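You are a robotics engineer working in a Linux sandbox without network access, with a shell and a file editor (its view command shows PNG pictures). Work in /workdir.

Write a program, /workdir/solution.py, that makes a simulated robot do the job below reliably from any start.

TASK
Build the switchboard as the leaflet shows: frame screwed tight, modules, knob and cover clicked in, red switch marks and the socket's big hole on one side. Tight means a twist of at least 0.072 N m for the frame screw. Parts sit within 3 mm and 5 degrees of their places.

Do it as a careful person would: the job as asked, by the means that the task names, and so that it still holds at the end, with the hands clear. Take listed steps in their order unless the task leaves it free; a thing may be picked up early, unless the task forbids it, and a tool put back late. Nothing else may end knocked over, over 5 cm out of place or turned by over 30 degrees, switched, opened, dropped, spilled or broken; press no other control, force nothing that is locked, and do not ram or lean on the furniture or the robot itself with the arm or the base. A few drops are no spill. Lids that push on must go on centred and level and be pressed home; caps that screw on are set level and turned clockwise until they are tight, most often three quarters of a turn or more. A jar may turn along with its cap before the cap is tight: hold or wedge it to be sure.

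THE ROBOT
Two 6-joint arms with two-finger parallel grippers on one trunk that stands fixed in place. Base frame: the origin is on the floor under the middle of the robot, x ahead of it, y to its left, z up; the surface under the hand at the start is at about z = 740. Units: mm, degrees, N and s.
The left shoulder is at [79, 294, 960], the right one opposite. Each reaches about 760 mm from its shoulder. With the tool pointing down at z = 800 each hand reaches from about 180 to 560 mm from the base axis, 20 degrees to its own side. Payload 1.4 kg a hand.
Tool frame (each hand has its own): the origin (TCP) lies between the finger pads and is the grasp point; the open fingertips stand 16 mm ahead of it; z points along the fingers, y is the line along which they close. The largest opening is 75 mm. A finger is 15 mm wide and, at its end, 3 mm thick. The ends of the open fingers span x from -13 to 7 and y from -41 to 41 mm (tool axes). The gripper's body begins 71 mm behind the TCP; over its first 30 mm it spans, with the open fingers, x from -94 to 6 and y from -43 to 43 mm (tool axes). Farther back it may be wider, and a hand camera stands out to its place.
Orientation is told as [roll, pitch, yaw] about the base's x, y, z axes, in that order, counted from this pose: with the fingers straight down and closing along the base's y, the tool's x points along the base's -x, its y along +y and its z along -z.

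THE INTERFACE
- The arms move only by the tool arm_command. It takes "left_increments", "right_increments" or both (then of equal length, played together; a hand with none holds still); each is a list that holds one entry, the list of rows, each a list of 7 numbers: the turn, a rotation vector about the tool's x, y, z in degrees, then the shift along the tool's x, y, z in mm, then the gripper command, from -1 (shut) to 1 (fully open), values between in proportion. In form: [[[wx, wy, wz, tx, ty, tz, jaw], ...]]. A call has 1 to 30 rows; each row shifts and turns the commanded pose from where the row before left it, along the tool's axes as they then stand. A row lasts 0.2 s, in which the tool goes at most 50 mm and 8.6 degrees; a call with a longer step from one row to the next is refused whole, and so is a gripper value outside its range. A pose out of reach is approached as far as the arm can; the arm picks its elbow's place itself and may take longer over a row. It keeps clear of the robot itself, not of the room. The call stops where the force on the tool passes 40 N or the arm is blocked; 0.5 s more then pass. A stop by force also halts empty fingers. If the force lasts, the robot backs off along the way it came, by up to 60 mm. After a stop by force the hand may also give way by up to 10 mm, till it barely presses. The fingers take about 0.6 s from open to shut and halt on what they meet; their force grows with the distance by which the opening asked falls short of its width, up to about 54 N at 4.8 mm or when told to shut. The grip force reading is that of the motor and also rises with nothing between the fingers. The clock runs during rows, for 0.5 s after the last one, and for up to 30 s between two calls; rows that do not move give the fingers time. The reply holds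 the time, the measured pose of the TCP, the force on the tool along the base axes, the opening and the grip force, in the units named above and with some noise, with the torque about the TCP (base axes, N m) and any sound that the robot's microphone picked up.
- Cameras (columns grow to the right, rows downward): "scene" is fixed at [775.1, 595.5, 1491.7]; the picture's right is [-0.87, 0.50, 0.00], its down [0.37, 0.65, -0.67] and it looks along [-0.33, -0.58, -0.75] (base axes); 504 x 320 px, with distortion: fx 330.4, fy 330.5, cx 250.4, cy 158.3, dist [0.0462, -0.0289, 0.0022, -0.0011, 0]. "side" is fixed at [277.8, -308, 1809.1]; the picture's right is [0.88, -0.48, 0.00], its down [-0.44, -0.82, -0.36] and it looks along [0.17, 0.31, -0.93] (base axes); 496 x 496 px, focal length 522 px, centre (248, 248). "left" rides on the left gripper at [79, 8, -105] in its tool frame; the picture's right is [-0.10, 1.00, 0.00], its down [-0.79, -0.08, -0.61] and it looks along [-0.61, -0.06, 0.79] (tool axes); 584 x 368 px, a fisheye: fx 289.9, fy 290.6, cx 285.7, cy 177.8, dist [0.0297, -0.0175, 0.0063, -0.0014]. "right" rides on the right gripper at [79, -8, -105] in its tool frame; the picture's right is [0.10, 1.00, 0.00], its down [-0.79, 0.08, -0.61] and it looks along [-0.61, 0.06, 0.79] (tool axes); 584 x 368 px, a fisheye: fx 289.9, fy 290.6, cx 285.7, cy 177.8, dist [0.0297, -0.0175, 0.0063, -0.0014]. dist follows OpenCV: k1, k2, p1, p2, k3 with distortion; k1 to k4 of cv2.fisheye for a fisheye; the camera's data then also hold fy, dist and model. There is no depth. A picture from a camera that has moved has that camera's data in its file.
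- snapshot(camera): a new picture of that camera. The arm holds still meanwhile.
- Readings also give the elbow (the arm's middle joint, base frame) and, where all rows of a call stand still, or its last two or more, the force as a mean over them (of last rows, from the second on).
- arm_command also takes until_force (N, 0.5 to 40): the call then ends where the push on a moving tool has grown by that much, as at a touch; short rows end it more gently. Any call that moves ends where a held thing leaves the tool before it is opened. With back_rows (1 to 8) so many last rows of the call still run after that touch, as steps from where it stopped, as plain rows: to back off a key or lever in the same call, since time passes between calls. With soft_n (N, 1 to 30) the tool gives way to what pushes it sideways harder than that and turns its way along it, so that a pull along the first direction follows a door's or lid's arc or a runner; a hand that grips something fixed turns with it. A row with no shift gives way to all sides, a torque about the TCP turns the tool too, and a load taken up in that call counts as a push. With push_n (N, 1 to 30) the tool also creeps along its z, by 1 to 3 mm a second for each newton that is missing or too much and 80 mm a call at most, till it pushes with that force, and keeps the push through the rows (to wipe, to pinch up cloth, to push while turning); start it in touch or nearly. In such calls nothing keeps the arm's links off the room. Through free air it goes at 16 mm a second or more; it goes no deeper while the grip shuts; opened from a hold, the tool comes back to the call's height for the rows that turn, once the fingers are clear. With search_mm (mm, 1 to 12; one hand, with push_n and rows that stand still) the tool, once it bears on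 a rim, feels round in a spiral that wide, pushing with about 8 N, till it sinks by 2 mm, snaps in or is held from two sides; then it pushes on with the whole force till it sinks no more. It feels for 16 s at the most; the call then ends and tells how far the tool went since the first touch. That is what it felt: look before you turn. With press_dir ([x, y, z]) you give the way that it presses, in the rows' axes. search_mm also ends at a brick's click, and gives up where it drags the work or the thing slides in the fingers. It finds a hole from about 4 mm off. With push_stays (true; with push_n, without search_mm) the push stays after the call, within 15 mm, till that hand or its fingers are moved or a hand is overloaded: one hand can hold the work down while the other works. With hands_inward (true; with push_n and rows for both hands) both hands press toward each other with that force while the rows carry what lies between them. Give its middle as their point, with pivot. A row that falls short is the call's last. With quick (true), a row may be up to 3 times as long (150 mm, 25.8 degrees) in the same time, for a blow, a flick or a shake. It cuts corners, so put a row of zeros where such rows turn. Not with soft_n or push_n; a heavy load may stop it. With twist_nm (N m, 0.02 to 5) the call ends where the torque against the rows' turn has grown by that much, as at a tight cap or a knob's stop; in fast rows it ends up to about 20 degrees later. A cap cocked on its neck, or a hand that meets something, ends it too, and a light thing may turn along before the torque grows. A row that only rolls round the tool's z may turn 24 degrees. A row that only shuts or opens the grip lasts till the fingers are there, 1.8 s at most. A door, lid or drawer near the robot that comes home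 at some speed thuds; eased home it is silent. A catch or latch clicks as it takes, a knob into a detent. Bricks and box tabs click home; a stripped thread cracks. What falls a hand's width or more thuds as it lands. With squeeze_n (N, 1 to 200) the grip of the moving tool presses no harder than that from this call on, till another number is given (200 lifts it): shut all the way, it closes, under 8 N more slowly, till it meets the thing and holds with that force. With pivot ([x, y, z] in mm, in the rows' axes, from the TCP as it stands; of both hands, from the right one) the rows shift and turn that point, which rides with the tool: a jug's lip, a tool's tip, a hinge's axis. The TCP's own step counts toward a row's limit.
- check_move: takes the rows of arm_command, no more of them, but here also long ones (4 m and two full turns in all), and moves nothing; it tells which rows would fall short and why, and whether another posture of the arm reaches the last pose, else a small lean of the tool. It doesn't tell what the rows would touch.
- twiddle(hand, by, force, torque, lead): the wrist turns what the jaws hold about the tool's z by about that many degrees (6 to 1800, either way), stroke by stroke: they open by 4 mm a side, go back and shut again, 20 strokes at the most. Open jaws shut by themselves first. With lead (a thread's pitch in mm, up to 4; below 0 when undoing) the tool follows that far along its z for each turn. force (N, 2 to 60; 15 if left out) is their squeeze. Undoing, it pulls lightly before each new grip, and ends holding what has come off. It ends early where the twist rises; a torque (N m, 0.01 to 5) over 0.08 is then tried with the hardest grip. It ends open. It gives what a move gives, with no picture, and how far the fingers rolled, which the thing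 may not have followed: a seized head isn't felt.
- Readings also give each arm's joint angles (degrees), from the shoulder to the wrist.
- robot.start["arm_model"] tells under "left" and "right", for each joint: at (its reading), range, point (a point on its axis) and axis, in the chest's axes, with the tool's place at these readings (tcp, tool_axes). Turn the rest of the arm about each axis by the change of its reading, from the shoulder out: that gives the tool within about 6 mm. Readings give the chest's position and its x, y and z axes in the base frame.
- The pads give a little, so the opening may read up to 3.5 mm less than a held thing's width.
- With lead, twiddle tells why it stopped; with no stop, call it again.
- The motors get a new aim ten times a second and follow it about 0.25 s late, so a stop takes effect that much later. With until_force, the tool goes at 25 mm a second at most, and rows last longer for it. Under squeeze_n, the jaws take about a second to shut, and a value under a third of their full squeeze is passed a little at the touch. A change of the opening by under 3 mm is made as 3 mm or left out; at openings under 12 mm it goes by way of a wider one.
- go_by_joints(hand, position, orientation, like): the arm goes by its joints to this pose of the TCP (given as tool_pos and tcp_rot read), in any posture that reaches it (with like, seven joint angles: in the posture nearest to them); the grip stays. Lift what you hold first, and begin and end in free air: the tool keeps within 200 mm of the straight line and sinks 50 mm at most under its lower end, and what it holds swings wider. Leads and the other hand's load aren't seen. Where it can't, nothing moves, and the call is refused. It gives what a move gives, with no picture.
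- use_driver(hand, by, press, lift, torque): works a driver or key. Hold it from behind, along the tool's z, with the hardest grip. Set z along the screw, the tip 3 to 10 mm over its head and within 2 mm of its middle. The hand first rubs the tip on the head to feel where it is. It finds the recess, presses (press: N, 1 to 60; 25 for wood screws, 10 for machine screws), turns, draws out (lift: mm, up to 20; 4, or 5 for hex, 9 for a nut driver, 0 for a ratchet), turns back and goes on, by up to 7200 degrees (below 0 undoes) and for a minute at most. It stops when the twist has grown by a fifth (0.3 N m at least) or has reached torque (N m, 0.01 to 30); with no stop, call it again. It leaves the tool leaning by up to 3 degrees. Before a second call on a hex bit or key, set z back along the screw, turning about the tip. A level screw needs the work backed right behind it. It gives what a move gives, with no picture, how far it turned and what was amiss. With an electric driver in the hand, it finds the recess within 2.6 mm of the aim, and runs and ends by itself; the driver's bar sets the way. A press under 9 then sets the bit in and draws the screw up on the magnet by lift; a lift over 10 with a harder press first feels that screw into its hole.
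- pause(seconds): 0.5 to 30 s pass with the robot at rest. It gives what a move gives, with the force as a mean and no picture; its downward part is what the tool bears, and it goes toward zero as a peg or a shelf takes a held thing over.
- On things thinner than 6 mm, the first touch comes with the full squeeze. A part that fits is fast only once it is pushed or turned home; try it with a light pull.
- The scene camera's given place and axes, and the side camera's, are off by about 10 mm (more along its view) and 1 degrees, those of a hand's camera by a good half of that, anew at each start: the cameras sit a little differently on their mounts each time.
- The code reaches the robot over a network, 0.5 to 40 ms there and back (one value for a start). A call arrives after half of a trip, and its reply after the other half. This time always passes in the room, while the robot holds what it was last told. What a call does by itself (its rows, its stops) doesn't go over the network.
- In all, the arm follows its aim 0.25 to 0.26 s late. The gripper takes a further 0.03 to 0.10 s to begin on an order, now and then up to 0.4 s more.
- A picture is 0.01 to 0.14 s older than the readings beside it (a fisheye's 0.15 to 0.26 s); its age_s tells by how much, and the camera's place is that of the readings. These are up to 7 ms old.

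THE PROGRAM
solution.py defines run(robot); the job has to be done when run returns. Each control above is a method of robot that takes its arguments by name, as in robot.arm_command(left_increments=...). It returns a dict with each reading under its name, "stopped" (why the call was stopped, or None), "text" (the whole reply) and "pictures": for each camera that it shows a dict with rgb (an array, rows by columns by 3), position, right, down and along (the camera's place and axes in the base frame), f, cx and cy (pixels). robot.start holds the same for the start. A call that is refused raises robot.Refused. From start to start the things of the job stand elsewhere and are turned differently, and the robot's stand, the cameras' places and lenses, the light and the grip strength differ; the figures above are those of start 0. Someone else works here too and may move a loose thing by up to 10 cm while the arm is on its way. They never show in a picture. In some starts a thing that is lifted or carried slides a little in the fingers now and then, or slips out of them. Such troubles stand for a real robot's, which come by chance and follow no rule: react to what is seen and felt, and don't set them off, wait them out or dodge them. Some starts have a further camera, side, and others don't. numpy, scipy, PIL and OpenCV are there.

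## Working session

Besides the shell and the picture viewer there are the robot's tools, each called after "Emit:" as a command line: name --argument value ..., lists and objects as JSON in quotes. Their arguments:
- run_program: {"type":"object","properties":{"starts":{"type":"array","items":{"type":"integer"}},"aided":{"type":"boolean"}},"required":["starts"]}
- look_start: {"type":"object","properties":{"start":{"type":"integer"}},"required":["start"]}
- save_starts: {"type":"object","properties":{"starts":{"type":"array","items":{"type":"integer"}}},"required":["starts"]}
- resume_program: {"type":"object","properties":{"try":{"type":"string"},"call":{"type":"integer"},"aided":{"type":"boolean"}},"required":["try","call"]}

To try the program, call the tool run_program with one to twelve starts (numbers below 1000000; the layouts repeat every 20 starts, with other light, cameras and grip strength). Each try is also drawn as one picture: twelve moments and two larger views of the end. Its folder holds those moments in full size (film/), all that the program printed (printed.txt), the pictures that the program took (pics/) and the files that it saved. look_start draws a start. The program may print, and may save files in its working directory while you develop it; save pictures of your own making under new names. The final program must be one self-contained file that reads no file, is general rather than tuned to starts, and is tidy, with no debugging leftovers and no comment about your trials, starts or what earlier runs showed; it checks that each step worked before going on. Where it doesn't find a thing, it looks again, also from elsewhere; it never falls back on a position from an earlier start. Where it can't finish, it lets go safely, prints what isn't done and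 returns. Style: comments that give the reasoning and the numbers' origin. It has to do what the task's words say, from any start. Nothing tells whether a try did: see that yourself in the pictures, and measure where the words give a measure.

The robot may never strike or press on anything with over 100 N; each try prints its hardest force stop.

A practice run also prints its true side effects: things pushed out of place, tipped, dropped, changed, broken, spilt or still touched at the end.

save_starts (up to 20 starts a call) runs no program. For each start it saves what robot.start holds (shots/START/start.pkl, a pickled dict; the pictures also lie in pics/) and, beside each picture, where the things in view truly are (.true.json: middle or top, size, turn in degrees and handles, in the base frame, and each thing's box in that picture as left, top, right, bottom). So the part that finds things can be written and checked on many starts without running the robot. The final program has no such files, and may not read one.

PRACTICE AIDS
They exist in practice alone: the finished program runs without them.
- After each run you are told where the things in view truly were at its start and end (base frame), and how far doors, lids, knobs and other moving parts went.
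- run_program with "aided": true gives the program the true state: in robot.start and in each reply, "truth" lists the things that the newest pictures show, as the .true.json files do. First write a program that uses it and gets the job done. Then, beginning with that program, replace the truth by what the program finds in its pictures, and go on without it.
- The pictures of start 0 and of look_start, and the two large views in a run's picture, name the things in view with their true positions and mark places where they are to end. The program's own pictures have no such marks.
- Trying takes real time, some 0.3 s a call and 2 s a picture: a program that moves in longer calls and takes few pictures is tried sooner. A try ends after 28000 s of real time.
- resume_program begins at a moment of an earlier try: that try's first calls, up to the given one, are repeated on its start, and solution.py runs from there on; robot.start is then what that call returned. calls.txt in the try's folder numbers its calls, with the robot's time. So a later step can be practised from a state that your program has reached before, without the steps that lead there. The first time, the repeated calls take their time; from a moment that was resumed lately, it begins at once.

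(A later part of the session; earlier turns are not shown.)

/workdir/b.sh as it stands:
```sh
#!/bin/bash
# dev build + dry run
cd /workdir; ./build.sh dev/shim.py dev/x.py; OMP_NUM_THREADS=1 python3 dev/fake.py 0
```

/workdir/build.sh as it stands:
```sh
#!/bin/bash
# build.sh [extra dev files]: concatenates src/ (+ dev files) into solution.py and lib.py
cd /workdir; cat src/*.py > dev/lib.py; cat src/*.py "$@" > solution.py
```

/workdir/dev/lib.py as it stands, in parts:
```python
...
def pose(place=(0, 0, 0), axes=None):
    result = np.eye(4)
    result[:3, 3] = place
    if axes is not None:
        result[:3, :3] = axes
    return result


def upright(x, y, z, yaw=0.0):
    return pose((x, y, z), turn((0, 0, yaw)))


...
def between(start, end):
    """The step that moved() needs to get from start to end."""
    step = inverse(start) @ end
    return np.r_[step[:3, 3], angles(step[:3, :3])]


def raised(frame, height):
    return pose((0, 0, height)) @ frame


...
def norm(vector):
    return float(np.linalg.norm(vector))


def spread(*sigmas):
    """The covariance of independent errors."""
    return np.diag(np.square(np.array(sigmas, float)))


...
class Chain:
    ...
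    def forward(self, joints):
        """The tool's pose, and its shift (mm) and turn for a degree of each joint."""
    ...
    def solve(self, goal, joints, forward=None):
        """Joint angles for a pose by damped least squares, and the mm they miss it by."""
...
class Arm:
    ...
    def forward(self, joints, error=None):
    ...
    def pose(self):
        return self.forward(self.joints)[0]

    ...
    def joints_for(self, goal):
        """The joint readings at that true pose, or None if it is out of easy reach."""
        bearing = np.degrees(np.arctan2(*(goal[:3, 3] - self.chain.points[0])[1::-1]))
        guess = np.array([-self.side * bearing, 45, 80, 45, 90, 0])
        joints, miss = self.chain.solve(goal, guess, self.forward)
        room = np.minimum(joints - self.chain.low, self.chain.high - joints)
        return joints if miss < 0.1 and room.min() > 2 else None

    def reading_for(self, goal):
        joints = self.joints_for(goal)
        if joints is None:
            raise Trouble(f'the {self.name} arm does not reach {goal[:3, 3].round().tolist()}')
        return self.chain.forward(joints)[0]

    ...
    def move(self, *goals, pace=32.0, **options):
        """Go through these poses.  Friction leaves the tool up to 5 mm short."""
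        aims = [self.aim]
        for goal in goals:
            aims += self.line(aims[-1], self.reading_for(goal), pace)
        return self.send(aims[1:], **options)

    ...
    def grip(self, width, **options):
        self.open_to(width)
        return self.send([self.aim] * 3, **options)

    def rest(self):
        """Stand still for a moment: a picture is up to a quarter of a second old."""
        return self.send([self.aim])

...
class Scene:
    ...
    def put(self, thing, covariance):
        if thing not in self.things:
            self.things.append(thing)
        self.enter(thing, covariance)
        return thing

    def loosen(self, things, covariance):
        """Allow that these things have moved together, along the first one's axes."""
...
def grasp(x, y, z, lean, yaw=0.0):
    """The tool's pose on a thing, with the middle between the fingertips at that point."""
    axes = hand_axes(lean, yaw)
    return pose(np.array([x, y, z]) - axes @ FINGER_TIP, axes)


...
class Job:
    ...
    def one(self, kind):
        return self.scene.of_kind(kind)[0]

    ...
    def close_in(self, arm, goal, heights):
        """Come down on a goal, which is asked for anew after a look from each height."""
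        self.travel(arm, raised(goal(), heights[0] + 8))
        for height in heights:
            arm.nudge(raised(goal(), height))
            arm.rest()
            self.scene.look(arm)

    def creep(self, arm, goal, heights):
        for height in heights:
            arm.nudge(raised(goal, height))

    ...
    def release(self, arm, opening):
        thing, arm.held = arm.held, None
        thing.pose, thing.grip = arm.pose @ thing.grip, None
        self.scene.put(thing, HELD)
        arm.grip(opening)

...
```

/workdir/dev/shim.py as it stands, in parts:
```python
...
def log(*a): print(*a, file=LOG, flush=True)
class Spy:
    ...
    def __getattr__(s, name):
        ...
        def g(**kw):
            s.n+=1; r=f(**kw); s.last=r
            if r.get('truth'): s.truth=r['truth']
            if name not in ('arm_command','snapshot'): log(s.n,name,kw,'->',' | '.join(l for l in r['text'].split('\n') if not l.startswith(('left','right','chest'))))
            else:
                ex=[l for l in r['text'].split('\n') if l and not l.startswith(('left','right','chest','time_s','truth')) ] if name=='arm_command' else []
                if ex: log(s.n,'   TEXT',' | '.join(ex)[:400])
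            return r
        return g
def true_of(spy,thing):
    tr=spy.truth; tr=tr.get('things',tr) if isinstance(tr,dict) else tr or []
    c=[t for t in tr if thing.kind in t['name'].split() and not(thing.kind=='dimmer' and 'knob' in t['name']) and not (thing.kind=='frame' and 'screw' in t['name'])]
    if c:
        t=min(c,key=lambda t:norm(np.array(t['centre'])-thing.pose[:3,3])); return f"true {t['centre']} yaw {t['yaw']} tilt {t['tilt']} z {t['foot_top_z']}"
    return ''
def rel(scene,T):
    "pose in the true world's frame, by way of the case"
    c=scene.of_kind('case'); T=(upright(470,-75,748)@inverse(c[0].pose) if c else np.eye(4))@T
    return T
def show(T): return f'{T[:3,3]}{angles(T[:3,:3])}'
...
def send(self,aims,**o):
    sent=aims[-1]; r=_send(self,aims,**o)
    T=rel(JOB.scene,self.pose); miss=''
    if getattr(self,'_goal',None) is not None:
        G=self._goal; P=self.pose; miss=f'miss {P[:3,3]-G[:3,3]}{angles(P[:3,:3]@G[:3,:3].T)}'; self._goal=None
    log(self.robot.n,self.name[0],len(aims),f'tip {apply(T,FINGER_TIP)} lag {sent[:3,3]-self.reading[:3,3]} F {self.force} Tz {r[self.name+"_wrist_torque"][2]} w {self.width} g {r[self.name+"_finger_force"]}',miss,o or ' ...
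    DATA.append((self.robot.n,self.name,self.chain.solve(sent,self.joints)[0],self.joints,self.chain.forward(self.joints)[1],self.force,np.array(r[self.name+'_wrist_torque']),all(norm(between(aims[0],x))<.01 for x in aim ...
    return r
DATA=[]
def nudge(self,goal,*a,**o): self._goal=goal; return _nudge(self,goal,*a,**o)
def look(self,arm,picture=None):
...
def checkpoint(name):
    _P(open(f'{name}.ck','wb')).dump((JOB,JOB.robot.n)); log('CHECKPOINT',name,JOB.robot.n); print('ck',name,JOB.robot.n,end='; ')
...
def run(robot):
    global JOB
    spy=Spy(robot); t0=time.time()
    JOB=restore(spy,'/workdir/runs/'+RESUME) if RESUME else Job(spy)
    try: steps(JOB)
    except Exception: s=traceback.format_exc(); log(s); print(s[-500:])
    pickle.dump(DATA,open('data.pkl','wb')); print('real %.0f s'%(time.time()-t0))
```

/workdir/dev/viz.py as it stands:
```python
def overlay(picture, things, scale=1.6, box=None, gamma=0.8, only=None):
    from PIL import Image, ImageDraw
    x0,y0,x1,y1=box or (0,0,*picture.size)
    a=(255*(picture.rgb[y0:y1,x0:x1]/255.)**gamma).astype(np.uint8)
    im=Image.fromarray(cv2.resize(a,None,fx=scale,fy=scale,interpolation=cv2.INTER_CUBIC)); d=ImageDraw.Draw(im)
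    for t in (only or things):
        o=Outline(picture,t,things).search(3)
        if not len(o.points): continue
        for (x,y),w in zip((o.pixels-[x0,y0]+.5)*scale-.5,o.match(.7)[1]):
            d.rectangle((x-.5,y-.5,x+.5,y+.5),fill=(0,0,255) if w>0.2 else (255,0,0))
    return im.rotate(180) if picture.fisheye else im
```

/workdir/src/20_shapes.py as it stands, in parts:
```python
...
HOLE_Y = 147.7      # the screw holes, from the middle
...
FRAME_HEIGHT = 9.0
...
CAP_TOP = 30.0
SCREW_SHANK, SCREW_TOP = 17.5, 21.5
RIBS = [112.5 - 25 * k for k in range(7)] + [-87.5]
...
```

```bash
cd /workdir
python3 - <<'E'
p='dev/shim.py'; s=open(p).read()
s=s.replace("""    return r
def nudge""","""    DATA.append((self.robot.n,self.name,self.chain.solve(sent,self.joints)[0],self.joints,self.chain.forward(self.joints)[1],self.force,np.array(r[self.name+'_wrist_torque']),all(norm(between(aims[0],x))<.01 for x in aims)))
    return r
DATA=[]
def nudge""").replace("""    print('real %.0f s'""","""    pickle.dump(DATA,open('data.pkl','wb')); print('real %.0f s'""")
s=s.replace("""F {self.force} w""","""F {self.force} Tz {r[self.name+"_wrist_torque"][2]} w""")
open(p,'w').write(s)
p='src/20_shapes.py'; s=open(p).read()
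s=s.replace("SCREW_SHANK, SCREW_TOP = 17.0, 21.0","SCREW_SHANK, SCREW_TOP = 17.5, 21.5")
open(p,'w').write(s)
E
cat > dev/x.py <<'E'
RESUME='015_start0/in.ck'
def steps(job):
    a=job.right; sc=job.scene; frame=job.one('frame'); scr=a.held; case=job.one('case')
    hole=lambda z: frame.pose@upright(0,-HOLE_Y,FRAME_HEIGHT+z)
    a.aim=pose((-3,0,-22))@a.reading
    a.move(raised(a.pose,0)); job.release(a,22); a.move(raised(a.pose,25),pace=8); a.rest(); a.aim=raised(a.reading,4)
    sc.loosen([case,frame],spread(1,1,0,0,0,.2))
    scr.pose=hole(-13); sc.put(scr,spread(.5,.5,2,1,1,.1)); sc.look(a)
    def tell(): log('scr',show(rel(sc,scr.pose)),true_of(a.robot,scr),'frame',show(rel(sc,frame.pose)))
    tell()
    goal=lambda yaw,z=1.0: hole(0)@upright(0,0,0,yaw)@grasp(-2.5,0,z,0)
    ok=[y for y in range(-140,141,5) if a.joints_for(goal(y)) is not None]; log('yaws',ok[0],ok[-1],len(ok))
    hi,lo=ok[-1]-5,ok[0]+5
    def arc(y0,y1,z0,z1):
        n=int(np.ceil(abs(y1-y0)/8)); off=a.aim[:3,3]-a.reading[:3,3]
        return [a.reading_for(goal(y,z)) for y,z in zip(np.linspace(y0,y1,n+1)[1:],np.linspace(z0,z1,n+1)[1:])]
    job.close_in(a,lambda:goal(lo),(25,)); a.send(arc(lo,0,25,25)); a.rest(); sc.look(a); a.send(arc(0,hi,25,25)); a.rest(); sc.look(a); tell()
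    checkpoint('grip')
    for k in range(4):
        job.creep(a,goal(hi),(8,3,1,0) if k==0 else (2,0,0))
        a.grip(0,squeeze_n=15)
        a.send(arc(hi,lo,1,0.6)); log('   end',between(goal(lo,.6),a.pose))
        a.grip(22)
        a.send(arc(lo,hi,4,4)); log('   back',between(goal(hi,4),a.pose))
        a.rest(); sc.loosen([case,frame,scr],spread(.7,.7,0,0,0,.2)); sc.loosen([scr],spread(.1,.1,.7,.1,.1,.1)); sc.look(a); tell()
    checkpoint('t4')
E
./b.sh; grep yaws /tmp/log.txt
```

```text
ck grip 124; ck t4 161; real 2 s
fake ok
yaws -115 125 49
```

Emit:
resume_program --try "015_start0" --call 109 --aided true

```text
start 0: the program ran to its end; ended at 257 s after 53 calls; force stops 0; side effects: none; picture: runs/017_start0/film.png
truly, at the start (base frame, mm): module frame middle [575.0, -75.0, 763.0], turned -90.0 degrees; fuse module middle [460.0, 145.0, 765.0], turned -90.0 degrees; indicator module middle [460.0, 265.0, 765.0], turned -90.0 degrees; switch module middle [550.0, 145.0, 765.0], turned -90.0 degrees; switch module middle [550.0, 205.0, 765.0], turned -90.0 degrees; switch module middle [550.0, 265.0, 765.0], turned -90.0 degrees; switch module middle [640.0, 205.0, 765.0], turned -90.0 degrees; bell module middle [460.0, 205.0, 765.0], turned -90.0 degrees; dimmer module middle [460.0, -310.0, 768.0], turned -90.0 degrees; socket module middle [460.0, -395.0, 763.0], turned -90.0 degrees; dimmer knob middle [545.0, -310.0, 756.0], turned -90.0 degrees; cover plate middle [680.0, -75.0, 763.0], turned -90.0 degrees; switchboard case middle [470.0, -75.0, 768.0], turned -90.0 degrees; yellow t-shirt middle [549.0, 492.0, 772.0], its own corners (two of the hem, then the upper outer ends) [[545.0, 571.0, 741.0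], [553.0, 499.0, 741.0], [451.0, 443.0, 741.0], [626.0, 547.0, 741.0]], the middle of its top edge [526.0, 408.0, 745.0], 20% lying open; switchboard board middle [570.0, -75.0, 749.0], turned -90.0 degrees
truly, at the end (base frame, mm): module frame middle [470.0, -76.0, 787.0], turned -90.0 degrees; frame screw middle [470.0, -224.0, 788.0], turned 84.0 degrees; frame screw middle [625.0, -345.0, 759.0], turned -90.0 degrees; fuse module middle [460.0, 145.0, 765.0], turned -90.0 degrees; indicator module middle [460.0, 265.0, 765.0], turned -90.0 degrees; switch module middle [550.0, 145.0, 765.0], turned -90.0 degrees; switch module middle [550.0, 205.0, 765.0], turned -90.0 degrees; switch module middle [550.0, 265.0, 765.0], turned -90.0 degrees; switch module middle [640.0, 205.0, 765.0], turned -90.0 degrees; bell module middle [460.0, 205.0, 765.0], turned -90.0 degrees; dimmer module middle [460.0, -310.0, 768.0], turned -90.0 degrees; socket module middle [460.0, -395.0, 763.0], turned -90.0 degrees; dimmer knob middle [545.0, -310.0, 756.0], turned -90.0 degrees; cover plate middle [680.0, -75.0, 763.0], turned -90.0 degrees; switchboard case middle [470.0, -76.0, 768.0], turned -90.0 degrees; switchboard board middle [570.0, -75.0, 749.0], turned -90.0 degrees
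ck grip 125; ck t4 162; real 153 s
```

```bash
cd /workdir; cut -c1-200 runs/017*/log.txt | sed 's/\] cas:.*/]/'
```

```text
110 r 1 tip [ 468.2 -225.3  793.2] lag [ 4.3  1.8 -2.3] F [-0.6  0.6  0.4] Tz 0.0 w 8.0 g 32.3  
111 r 3 tip [ 466.8 -226.5  792.9] lag [ 5.6  2.9 -2.1] F [-3.1 -0.2  0.5] Tz 0.02 w 21.8 g 0.0  
112 r 4 tip [ 457.  -232.   811.8] lag [9.2 5.3 5.1] F [-1.3 -0.2 -1.9] Tz -0.07 w 21.8 g 0.1  
113 r 1 tip [ 457.  -232.   811.6] lag [9.2 5.3 5.3] F [ 0.2  0.3 -0.6] Tz -0.04 w 21.8 g 0.1  
114 LOOK right [ 0.3  1.  -0.3  0.   0.1 -0. ]
scr [ 470.3 -222.7  778.2][ 0.  -0.1 -0.1] true [470.0, -223.0, 790.0] yaw -85.0 tilt 0 z [779.0, 801.0] frame [470.4 -74.9 782.3][-0.1  0.3 -0.1]
yaws -115 125 49
115 r 1 tip [ 457.5 -231.1  816.3] lag [-0.9  0.   3.6] F [ 3.5  2.3 -0.9] Tz -0.02 w 21.8 g 0.1  
116 r 21 tip [ 472.9 -219.6  826.2] lag [-1.7 -0.6 -0.6] F [-5.8 -1.7 -0.6] Tz 0.08 w 21.8 g 0.0  
117 r 2 tip [ 471.7 -219.6  819.7] lag [-2.3 -1.1 -2.8] F [ 4.8  0.  -0.5] Tz 0.0 w 21.8 g 0.0 miss [0.5 0.6 2.2][ 0.2 -0.1  0.1] 
118 r 1 tip [ 471.4 -220.1  819.3] lag [-2.  -0.6 -2.4] F [ 0.2 -0.6  0.3] Tz 0.05 w 21.8 g 0.1  
119 LOOK right [-0.6  5.  -0.1 -0.4  0.7 -0.2]
120 r 14 tip [ 469.3 -222.6  818.1] lag [-1.9 -0.  -0.9] F [ 5.4  1.2 -0.5] Tz -0.06 w 21.8 g 0.0  
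121 r 1 tip [ 469.1 -222.6  817.9] lag [-1.7  0.  -0.7] F [-1.7 -1.7 -1.2] Tz -0.11 w 21.8 g 0.2  
122 LOOK right [-0.5 -0.5  0.7  0.1  0.   0.1]
123 r 15 tip [ 472.2 -224.5  814.1] lag [-1.2 -0.4  2.9] F [ 2.3  0.9 -0.4] Tz -0.08 w 21.8 g 0.0  
124 r 1 tip [ 472.2 -224.7  814.2] lag [-1.2 -0.2  2.8] F [ 3.5 -0.3  0.1] Tz -0.04 w 21.8 g 0.1  
125 LOOK right [ 1.   0.3 -0.2  0.2 -0.3  0. ]
scr [ 469.9 -222.7  778.1][ 0.1  0.2 -0.1] true [470.0, -223.0, 790.0] yaw -85.0 tilt 0 z [779.0, 801.0] frame [470.  -75.2 782.7][-0.2  0.4 -0.2]
CHECKPOINT grip 125
126 r 3 tip [ 472.8 -225.4  806.2] lag [-3.1  0.2 -2.2] F [2.  0.7 1.3] Tz -0.11 w 21.8 g 0.1 miss [ 1.9 -0.3  5.1][ 0.5 -0.5 -0.1] 
127 r 3 tip [ 470.1 -225.1  796.1] lag [-2.5  0.3 -2.2] F [-0.8  0.5  1.1] Tz -0.05 w 21.8 g 0.0 miss [-0.7 -0.1  0. ][-0.2 -0.2  0.3] 
128 r 1 tip [ 469.4 -225.4  791.8] lag [-1.1  0.6 -0. ] F [-2.6 -0.8  0.5] Tz -0.02 w 21.8 g 0.1 miss [-1.2 -0.4 -2.3][-0.3  0.5  0.2] 
129 r 1 tip [ 471.5 -225.2  792. ] lag [-1.9  0.7  1.1] F [-4.7 -1.3  1.9] Tz -0.03 w 21.8 g 0.2 miss [ 0.7 -0.1 -1.1][-0.1 -0.1 -0.2] 
130 r 3 tip [ 471.2 -224.8  792.2] lag [-1.5  0.3  0.9] F [-0.2 -1.4  1.4] Tz 0.04 w 8.0 g 15.0  {'squeeze_n': 15}
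131 r 29 tip [ 470.6 -219.7  791. ] lag [-0.3 -0.7  1.5] F [4.  0.2 0.7] Tz 0.11 w 8.0 g 14.5  
   end [ 0.8  0.   1.6  0.4  0.3 -0.4]
132 r 3 tip [ 470.7 -219.9  790.8] lag [-0.4 -0.5  1.8] F [ 1.   0.3 -0.9] Tz 0.07 w 22.0 g 0.2  
133 r 29 tip [ 472.3 -224.8  793.8] lag [-1.6 -0.2  2.2] F [ 7.6  2.  -1.6] Tz -0.1 w 22.0 g 0.1  
   back [ 0.7 -1.5  2.2 -0.1 -0.3  0.7]
134 r 1 tip [ 471.9 -225.1  793.4] lag [-1.2  0.1  2.6] F [ 1.7 -0.4 -0.3] Tz -0.02 w 22.0 g 0.0  
135 LOOK right [ 0.4 -0.2 -0.2  0.  -0.1  0. ]
scr [ 469.8 -222.7  777.8][ 0.2  0.2 -0.1] true [470.0, -223.0, 789.0] yaw 48.0 tilt 0 z [778.0, 800.0] frame [469.9 -75.2 782.7][-0.2  0.4 -0.2]
136 r 1 tip [ 471.4 -225.6  794.8] lag [-1.9  0.7  2.9] F [ 3.3  1.1 -0.2] Tz -0.04 w 22.0 g 0.0 miss [ 0.7 -0.6 -0.3][0.1 0.  0.4] 
137 r 1 tip [ 470.2 -224.7  793.3] lag [-1.4  0.3  2.8] F [ 2.5  1.4 -0.6] Tz 0.03 w 22.0 g 0.1 miss [-0.5  0.3  0.2][ 0.1 -0.   0.4] 
138 r 1 tip [ 470.1 -225.1  793.5] lag [-0.8  0.5  2.4] F [ 1.5 -0.6 -0.2] Tz 0.03 w 22.0 g 0.1 miss [-0.6 -0.1  0.4][ 0.  -0.1 -0. ] 
139 r 3 tip [ 471.  -225.3  794.8] lag [-1.6  0.5  1.1] F [-1.6 -0.5  0.6] Tz 0.06 w 8.2 g 13.5  {'squeeze_n': 15}
140 r 29 tip [ 470.  -219.3  794. ] lag [ 0.2 -1.  -1.4] F [ 7.6  0.1 -0.1] Tz 0.09 w 8.2 g 13.3  
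   end [ 0.8 -0.5 -1.3  0.8  0.7 -0.4]
141 r 3 tip [ 471.2 -219.6  792.9] lag [-0.9 -0.7 -0.2] F [1.6 0.4 0.4] Tz 0.07 w 22.2 g 0.2  
142 r 29 tip [ 471.9 -225.1  793. ] lag [-1.2  0.1  3. ] F [ 0.3  0.4 -0.1] Tz -0.09 w 22.2 g 0.0  
   back [ 0.8 -1.1  3.1 -0.1 -0.5  0.2]
143 r 1 tip [ 471.9 -224.8  793.1] lag [-1.2 -0.2  3. ] F [ 3.   1.2 -0.4] Tz -0.01 w 22.2 g 0.1  
144 LOOK right [-0.1 -0.   0.  -0.  -0.  -0. ]
     moved screw [-0.  -0.2 -0.9 -0.2 -0.2 -0.1] [ 470.  -222.7  776.9][-0.   0.  -0.1] true [470.0, -223.0, 789.0] yaw 179.0 tilt 0 z [778.0, 800.0]
scr [ 470.  -222.7  776.9][-0.   0.  -0.1] true [470.0, -223.0, 789.0] yaw 179.0 tilt 0 z [778.0, 800.0] frame [469.9 -75.2 782.7][-0.1  0.4 -0.2]
145 r 1 tip [ 471.6 -225.4  795.3] lag [-2.1  0.1  2.8] F [ 6.3  2.7 -1.6] Tz -0.03 w 22.2 g 0.0 miss [ 0.9 -0.3  0.2][ 0.1  0.  -0. ] 
146 r 1 tip [ 470.3 -225.4  793.2] lag [-1.6  0.4  2.7] F [2.4 1.  0.8] Tz -0.03 w 22.2 g 0.1 miss [-0.4 -0.4  0.1][0.1 0.2 0.1] 
147 r 1 tip [ 469.5 -224.8  793.1] lag [-0.3  0.2  2.7] F [-6.2 -3.2 -0.2] Tz 0.06 w 22.2 g 0.0 miss [-1.3  0.2 -0. ][ 0.1 -0.3  0.1] 
148 r 3 tip [ 470.6 -225.1  794.3] lag [-1.5  0.5  1.5] F [0.1 0.9 0.6] Tz 0.01 w 8.0 g 19.1  {'squeeze_n': 15}
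149 r 29 tip [ 469.8 -219.1  793.3] lag [ 0.4 -1.2 -0.7] F [7.2 0.6 0.4] Tz 0.06 w 8.0 g 19.2  
   end [ 1.  -0.8 -0.6  0.6  0.5 -0.3]
150 r 3 tip [ 469.9 -220.2  793. ] lag [ 0.3 -0.1 -0.4] F [-0.4 -0.3  0.2] Tz -0.03 w 22.0 g 0.0  
151 r 29 tip [ 471.5 -224.2  794. ] lag [-0.8 -0.8  2.1] F [ 6.1  2.5 -1.2] Tz -0.09 w 22.0 g 0.0  
   back [-0.2 -1.1  2.1  0.  -0.3  0.1]
152 r 1 tip [ 471.3 -224.6  793.6] lag [-0.6 -0.5  2.5] F [2.3 0.8 0. ] Tz -0.05 w 22.0 g 0.0  
153 LOOK right [-0.   0.  -0.1 -0.  -0.  -0. ]
scr [ 470.1 -222.7  776.8][ 0.  -0.  -0.1] true [470.0, -224.0, 788.0] yaw -49.0 tilt 0 z [777.0, 799.0] frame [469.9 -75.2 782.7][-0.1  0.4 -0.2]
154 r 1 tip [ 471.  -225.6  794.5] lag [-0.8  0.1  3.1] F [ 2.7  1.4 -0.3] Tz -0.02 w 22.0 g 0.1 miss [ 0.3 -0.6 -0.6][0.2 0.2 0.1] 
155 r 1 tip [ 471.3 -225.2  793.8] lag [-1.4  0.2  2.4] F [ 3.6 -0.1  0.6] Tz 0.03 w 22.0 g 0.2 miss [ 0.5 -0.1  0.8][-0.  -0.3 -0. ] 
156 r 1 tip [ 470.9 -225.6  793.6] lag [-1.5  0.7  1.9] F [0. 0. 0.] Tz 0.0 w 22.0 g 0.2 miss [ 0.2 -0.5  0.5][-0.1 -0.1 -0. ] 
157 r 3 tip [ 471.3 -225.6  794.3] lag [-2.   0.7  1.2] F [ 0.1 -0.2  0.1] Tz 0.01 w 8.2 g 13.5  {'squeeze_n': 15}
158 r 29 tip [ 470.4 -220.   793.6] lag [-0.3 -0.4 -1. ] F [ 7.1 -0.2  1.5] Tz 0.07 w 8.2 g 14.1  
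   end [ 0.4  0.1 -0.9  0.7  0.5 -0.5]
159 r 3 tip [ 469.8 -219.3  791.7] lag [ 0.4 -1.1  0.8] F [ 2.  -0.2 -0.2] Tz 0.06 w 22.2 g 0.1  
160 r 29 tip [ 471.3 -225.9  793.1] lag [-0.6  0.9  2.9] F [-2.2 -0.6  0. ] Tz -0.06 w 22.2 g 0.1  
   back [ 1.1 -0.1  2.9 -0.2 -0.3  0.5]
161 r 1 tip [ 471.2 -225.5  793.2] lag [-0.5  0.5  2.8] F [ 2.3  0.5 -0.1] Tz -0.05 w 22.2 g 0.1  
162 LOOK right [-0.1 -0.   0.   0.   0.  -0. ]
scr [ 470.1 -222.6  776.5][ 0.1  0.1 -0.1] true [470.0, -224.0, 788.0] yaw 84.0 tilt 0 z [777.0, 799.0] frame [469.8 -75.2 782.7][-0.1  0.4 -0.2]
CHECKPOINT t4 162
```

```bash
cd /workdir; wc -l src/*.py dev/shim.py dev/x.py; cat build.sh b.sh
```

```text
   83 src/10_base.py
  211 src/20_shapes.py
  282 src/30_pictures.py
  191 src/40_arm.py
  338 src/50_scene.py
  152 src/60_job.py
   70 dev/shim.py
   26 dev/x.py
 1353 total
#!/bin/bash
# build.sh [extra dev files]: concatenates src/ (+ dev files) into solution.py and lib.py
cd /workdir; cat src/*.py > dev/lib.py; cat src/*.py "$@" > solution.py
#!/bin/bash
# dev build + dry run
cd /workdir; ./build.sh dev/shim.py dev/x.py; OMP_NUM_THREADS=1 python3 dev/fake.py 0
```

```bash
cd /workdir; cat src/10_base.py src/20_shapes.py
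```

```text
"""Build the switchboard of the leaflet with two soft arms and their hand cameras."""
from collections import namedtuple
from itertools import product

import cv2
import numpy as np
from scipy.spatial import ConvexHull
from scipy.spatial.transform import Rotation


class Trouble(Exception):
    """A step did not work out; the text says what was seen or felt."""


# ----------------------------------------------------------------------------
# Poses: 4 x 4 matrices, in mm and degrees
# ----------------------------------------------------------------------------

FINGERS_DOWN = np.diag([-1.0, 1.0, -1.0])  # the tool's axes at roll = pitch = yaw = 0


def turn(degrees):
    """The rotation matrix of a rotation vector."""
    return cv2.Rodrigues(np.radians(np.asarray(degrees, float)))[0]


def angles(matrix):
    """The rotation vector of a rotation matrix."""
    return Rotation.from_matrix(matrix).as_rotvec(degrees=True)


def pose(place=(0, 0, 0), axes=None):
    result = np.eye(4)
    result[:3, 3] = place
    if axes is not None:
        result[:3, :3] = axes
    return result


def upright(x, y, z, yaw=0.0):
    return pose((x, y, z), turn((0, 0, yaw)))


def inverse(frame):
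    return pose(-frame[:3, :3].T @ frame[:3, 3], frame[:3, :3].T)


def apply(frame, points):
    return np.asarray(points, float) @ frame[:3, :3].T + frame[:3, 3]


def moved(frame, step):
    """The frame after a shift and a turn (six numbers) along its own axes."""
    return frame @ pose(step[:3], turn(step[3:]))


def between(start, end):
    """The step that moved() needs to get from start to end."""
    step = inverse(start) @ end
    return np.r_[step[:3, 3], angles(step[:3, :3])]


def raised(frame, height):
    return pose((0, 0, height)) @ frame


def yaw_of(frame):
    return float(np.degrees(np.arctan2(frame[1, 0], frame[0, 0])))


def tilt_of(frame):
    return float(np.degrees(np.arccos(np.clip(frame[2, 2], -1, 1))))


def norm(vector):
    return float(np.linalg.norm(vector))


def spread(*sigmas):
    """The covariance of independent errors."""
    return np.diag(np.square(np.array(sigmas, float)))


# ----------------------------------------------------------------------------
# The things, as boxes and upright cylinders
# ----------------------------------------------------------------------------

# Typical colours in neutral light.  Only the sense of their differences counts.
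COLOURS = {
    'board': (122, 110, 102), 'teal': (102, 160, 155), 'dark': (72, 68, 70),
    'white': (245, 232, 225), 'grey': (150, 145, 145), 'red': (219, 60, 50),
    'yellow': (255, 200, 58), 'wood': (175, 132, 88), 'hole': (25, 25, 25),
    'steel': (150, 145, 135), 'core': (75, 68, 66),
}
MATERIALS = list(COLOURS)
PALETTE = np.array(list(COLOURS.values()), float)
STEEL = MATERIALS.index('steel')  # mirrors its surroundings: may look bright or dark
BEVELLED = MATERIALS.index('teal')  # case and cover have no sharp edges
# Brightness, red against green, and yellow against blue.
OPPONENTS = np.array([[0.35, 0.45, 0.2], [1, -1, 0], [0.4, 0.4, -0.8]], np.float32)
TOP, ROUND = 2, 3  # kinds of face; 0 and 1 look along x and y


def shaded(material, face):
    """The expected colours; the light comes from above, so sides are dimmer."""
    return PALETTE[material] * np.where(face == TOP, 1, 0.6)[..., None]


class Shape:
    """A rigid thing.  Its origin is in the middle of its foot, z points up.

    boxes: (material, middle x, middle y, size x, size y, bottom, top)
    cylinders: (material, middle x, middle y, diameter, bottom, top)
    """

    def __init__(self, boxes=(), cylinders=(), pitch=1.0):
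        box = np.array([b[1:] for b in boxes], float).reshape(-1, 6)
        self.low = np.c_[box[:, :2] - box[:, 2:4] / 2, box[:, 4]]
        self.high = np.c_[box[:, :2] + box[:, 2:4] / 2, box[:, 5]]
        rod = np.array([c[1:] for c in cylinders], float).reshape(-1, 5) * [1, 1, 0.5, 1, 1]
        self.rods = rod
        self.material = np.array([MATERIALS.index(p[0]) for p in [*boxes, *cylinders]])
        self.least = np.r_[self.low, np.c_[rod[:, :2] - rod[:, 2:3], rod[:, 3]]].min(0)
        self.most = np.r_[self.high, np.c_[rod[:, :2] + rod[:, 2:3], rod[:, 4]]].max(0)
        self.pitch = pitch  # distance between the points along an edge
        edges = [*self._box_edges(), *self._rims()]
        self.points = np.vstack([points for points, _ in edges])
        self.tangents = np.vstack([tangents for _, tangents in edges])

    def _box_edges(self):
        axis = np.eye(3)
        for low, high, material in zip(self.low, self.high, self.material):
            for along in range(3):
                i, j = (along + 1) % 3, (along + 2) % 3
                places = np.arange(low[along] + 1, high[along] - 0.5, self.pitch)
                for side_i, side_j in ((0, 0), (0, 1), (1, 0), (1, 1)):
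                    points = np.zeros((len(places), 3))
                    points[:, along] = places
                    points[:, i], points[:, j] = (low, high)[side_i][i], (low, high)[side_j][j]
                    out_i, out_j = (side_i - 0.5) * 0.1 * axis[i], (side_j - 0.5) * 0.1 * axis[j]
                    a, b, c = (self.inside(points + d)
                               for d in (out_i - out_j, out_j - out_i, out_i + out_j))
                    # Where two boxes join flush, or inside the solid, there is no edge.
                    flush = (c < 0) & (np.maximum(a, b) == material) & (np.minimum(a, b) < 0)
                    buried = (a >= 0) & (b >= 0) & (c >= 0)
                    points = points[~flush & ~buried]
                    yield points, np.tile(axis[along], (len(points), 1))

    def _rims(self):
        for x, y, radius, bottom, top in self.rods:
            count = max(16, int(2 * np.pi * radius / self.pitch))
            t = np.linspace(0, 2 * np.pi, count, endpoint=False)
            for z in (top, bottom) if top - bottom > 0.5 else (top,):
                yield (np.c_[x + radius * np.cos(t), y + radius * np.sin(t), 0 * t + z],
                       np.c_[-np.sin(t), np.cos(t), 0 * t])

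    def inside(self, points):
        """The material at each point, or -1."""
        rod, z = self.rods, points[:, 2:]
        in_box = ((points[:, None] > self.low) & (points[:, None] < self.high)).all(2)
        in_rod = np.linalg.norm(points[:, None, :2] - rod[:, :2], axis=2) < rod[:, 2]
        hits = np.c_[in_box, in_rod & (z > rod[:, 3]) & (z < rod[:, 4])]
        return np.where(hits.any(1), self.material[hits.argmax(1)], -1)

    def edges(self, eye):
        """Edge points and their directions, with the cylinders' outlines from that eye."""
        points, tangents = [self.points], [self.tangents]
        for x, y, radius, bottom, top in self.rods:
            away = eye[:2] - [x, y]
            z = np.arange(bottom + 0.7, top - 0.5, self.pitch)
            for side in (-1, 1) if norm(away) > radius else ():
                t = np.arctan2(away[1], away[0]) + side * np.arccos(radius / norm(away)) + 0 * z
                points.append(np.c_[x + radius * np.cos(t), y + radius * np.sin(t), z])
                tangents.append(np.tile([0, 0, 1.0], (len(z), 1)))
        return np.vstack(points), np.vstack(tangents)

    def hit(self, eye, rays):
        """For each ray: the distance to the first face met, its material and its kind."""
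        distance = np.full(len(rays), np.inf)
        material, face = np.zeros((2, len(rays)), int)
        slope = 1 / np.where(np.abs(rays) < 1e-9, 1e-9, rays)
        a, b = (self.least - eye) * slope, (self.most - eye) * slope
        leave = np.maximum(a, b).min(1)
        near = np.flatnonzero((np.minimum(a, b).max(1) <= leave) & (leave > 0))
        if not len(near):
            return distance, material, face
        rays, slope = rays[near], slope[near]
        a, b = (self.low - eye) * slope[:, None], (self.high - eye) * slope[:, None]
        enter, leave = np.minimum(a, b).max(2), np.maximum(a, b).min(2)
        faces = np.minimum(a, b).argmax(2)
        if len(self.rods):
            rod = self.rods
            offset = eye[:2] - rod[:, :2]
            square = (rays[:, :2] ** 2).sum(1)[:, None] + 1e-12
            middle = -rays[:, :2] @ offset.T / square
            half = middle ** 2 - ((offset ** 2).sum(1) - rod[:, 2] ** 2) / square
            half = np.sign(half) * np.sqrt(np.abs(half))
            a, b = (rod[:, 3] - eye[2]) * slope[:, 2:], (rod[:, 4] - eye[2]) * slope[:, 2:]
            enter = np.c_[enter, np.maximum(middle - half, np.minimum(a, b))]
            leave = np.c_[leave, np.minimum(middle + half, np.maximum(a, b))]
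            faces = np.c_[faces, np.where(np.minimum(a, b) > middle - half, TOP, ROUND)]
        enter = np.where((enter <= leave) & (enter > 0), enter, np.inf)
        first = np.arange(len(near)), enter.argmin(1)
        distance[near], face[near] = enter[first], faces[first]
        material[near] = self.material[first[1]]
        return distance, material, face


# The sizes below were measured by fitting these shapes to hand camera pictures.
# Case, frame and cover have their length along y; the narrow slots lie toward +y.
SIDES = (-1, 1)
HOLE_Y = 147.7      # the screw holes, from the middle
BOSS_TOP = 33.0     # the frame rests on bosses and corner pads of this height
FRAME_HEIGHT = 9.0
CORE_HEIGHT = 20.0  # a module's core goes through its slot; its cap rests on the frame
CAP_TOP = 30.0
SCREW_SHANK, SCREW_TOP = 17.5, 21.5
RIBS = [112.5 - 25 * k for k in range(7)] + [-87.5]


def module(material, width=24, boxes=(), cylinders=()):
    return Shape([('core', 0, 0, 43.6, width - 2.2, 0, CORE_HEIGHT),
                  (material, 0, 0, 50, width, CORE_HEIGHT, CAP_TOP), *boxes], cylinders)


SHAPES = {
    'case': Shape(
        [('teal', 0, 0, 71, 323, 0, 3)]
        + [('teal', s * 34, 0, 4, 324, 0, 38) for s in SIDES]
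        + [('teal', s * 35, 0, 2, 324, 38, 40) for s in SIDES]
        + [('teal', 0, s * 160, 71, 4, 0, 38) for s in SIDES]
        + [('teal', 0, s * 161, 71, 2, 38, 40) for s in SIDES]
        + [('teal', s * 28, t * 150.5, 12, 19, 0, BOSS_TOP) for s in SIDES for t in SIDES],
        [('teal', 0, s * HOLE_Y, 16, 0, BOSS_TOP) for s in SIDES]
        + [('hole', 0, s * HOLE_Y, 5, BOSS_TOP, BOSS_TOP + 0.05) for s in SIDES], 1.5),
    'rails': Shape(
        [('wood', s * 41, 0, 8, 230, 0, 7.3) for s in SIDES]
        + [('wood', 0, s * 166.7, 51, 8, 0, 7.3) for s in SIDES], pitch=2),
    'frame': Shape(
        [('dark', s * 26.65, 0, 8.7, 314, 0, FRAME_HEIGHT) for s in SIDES]
        + [('dark', 0, s * 146.65, 62, 20.7, 0, FRAME_HEIGHT) for s in SIDES]
        + [('dark', 0, y, 46, 2.4, 0, FRAME_HEIGHT) for y in RIBS],
        [('hole', 0, s * HOLE_Y, 5.6, FRAME_HEIGHT, FRAME_HEIGHT + 0.05) for s in SIDES], 1.5),
    'cover': Shape(
        [('teal', s * 33.1, 0, 13.8, 332, 0, 7.8) for s in SIDES]
        + [('teal', s * 31.6, 0, 10.8, 332, 0, 10.5) for s in SIDES]
        + [('teal', 0, s * 151.85, 74, 28.3, 0, 10.5) for s in SIDES], pitch=1.5),
    'fuse': module('dark', cylinders=[('dark', 0, 0, 15.4, CAP_TOP, 33)]),
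    'indicator': module('red', cylinders=[('red', 0, 0, 15.4, CAP_TOP, 32.3)]),
    'bell': module('yellow', cylinders=[('yellow', 0, 0, 15.4, CAP_TOP, 33)]),
    # The red mark and the big hole lie toward +x.
    'switch': module('white', boxes=[('white', 0, 0, 40.5, 19, CAP_TOP, 33.5),
                                     ('red', 15.3, 0, 5.5, 14, 33.5, 33.6)]),
    'socket': module('white', 49, cylinders=[
        ('hole', x, y, diameter, CAP_TOP, CAP_TOP + 0.05)
        for x, y, diameter in ((12.5, 0, 8.5), (-8.8, 10.5, 6), (-8.8, -10.5, 6))]),
    'dimmer': module('grey', 49, cylinders=[('steel', 0, 0, 6, CAP_TOP, 40)]),
    'knob': Shape(cylinders=[('white', 0, 0, 28, 0, 14.3)]),
    'screw': Shape(cylinders=[('steel', 0, 0, 5, 0, SCREW_SHANK),
                              ('steel', 0, 0, 9, SCREW_SHANK, SCREW_TOP)], pitch=0.6),
    'block': Shape([('wood', 0, 0, 24, 64, 0, 7.4)]),
}

# The hand, measured likewise.  A finger's points are given along the tool's x, outward
# from its pad, and along the tool's z.
FINGER_TIP = np.array([4.6, 0.0, 17.0])  # lowest when the tool stands or leans forward
FINGER_OUTLINE = np.array([(-49.8, 2.15, -35.1), (-6.9, -0.35, 12.7), (4.6, 0.55, 17.0),
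                           (6.9, 2.4, 14.6), (6.55, 7.46, -12.1), (6.55, 23.4, -50.3)])
# Hulls, a millimetre too large, of what the hand hides from its camera.
FINGER_HULLS = [ConvexHull(points).equations for points in (
    [(8, -0.8, 17.5), (8, 3.6, 16.5), (-8.5, -0.8, 14), (-8.5, 3.6, 14),
     (8, 8.8, -12), (8, -0.8, -12), (-30, 8.8, -12), (-30, -0.8, -12)],
    [(8, 8.8, -12), (8, -0.8, -12), (-30, 8.8, -12), (-30, -0.8, -12), (8, 25, -50),
     (8, 27, -72), (8, -0.8, -72), (-84, 1, -72), (-84, 27, -72), (-64, 25, -50)])]
PALM_HULL = ConvexHull([(x, y, z) for x in (9, -94) for y in (-52, 52)
                        for z in (-62.5, -100)]).equations


def hand_hit(tool, width, eye, rays):
    """For each ray the distance to the hand."""
    eye, rays = apply(inverse(tool), eye), rays @ tool[:3, :3]
    distance = np.full(len(rays), np.inf)
    pieces = [(hull, side, width / 2) for hull in FINGER_HULLS for side in SIDES]
    for hull, side, outward in pieces + [(PALM_HULL, 1, 0)]:
        mirror = np.array([1, side, 1])
        rate = (rays * mirror) @ hull[:, :3].T
        gap = hull[:, :3] @ (eye * mirror - [0, outward, 0]) + hull[:, 3]
        at = -gap / np.where(np.abs(rate) < 1e-9, 1e-9, rate)
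        enter = np.where(rate < 0, at, -np.inf).max(1)
        leave = np.where(rate > 0, at, np.inf).min(1)
        distance = np.where((enter <= leave) & (enter > 0), np.minimum(distance, enter), distance)
    return distance
```

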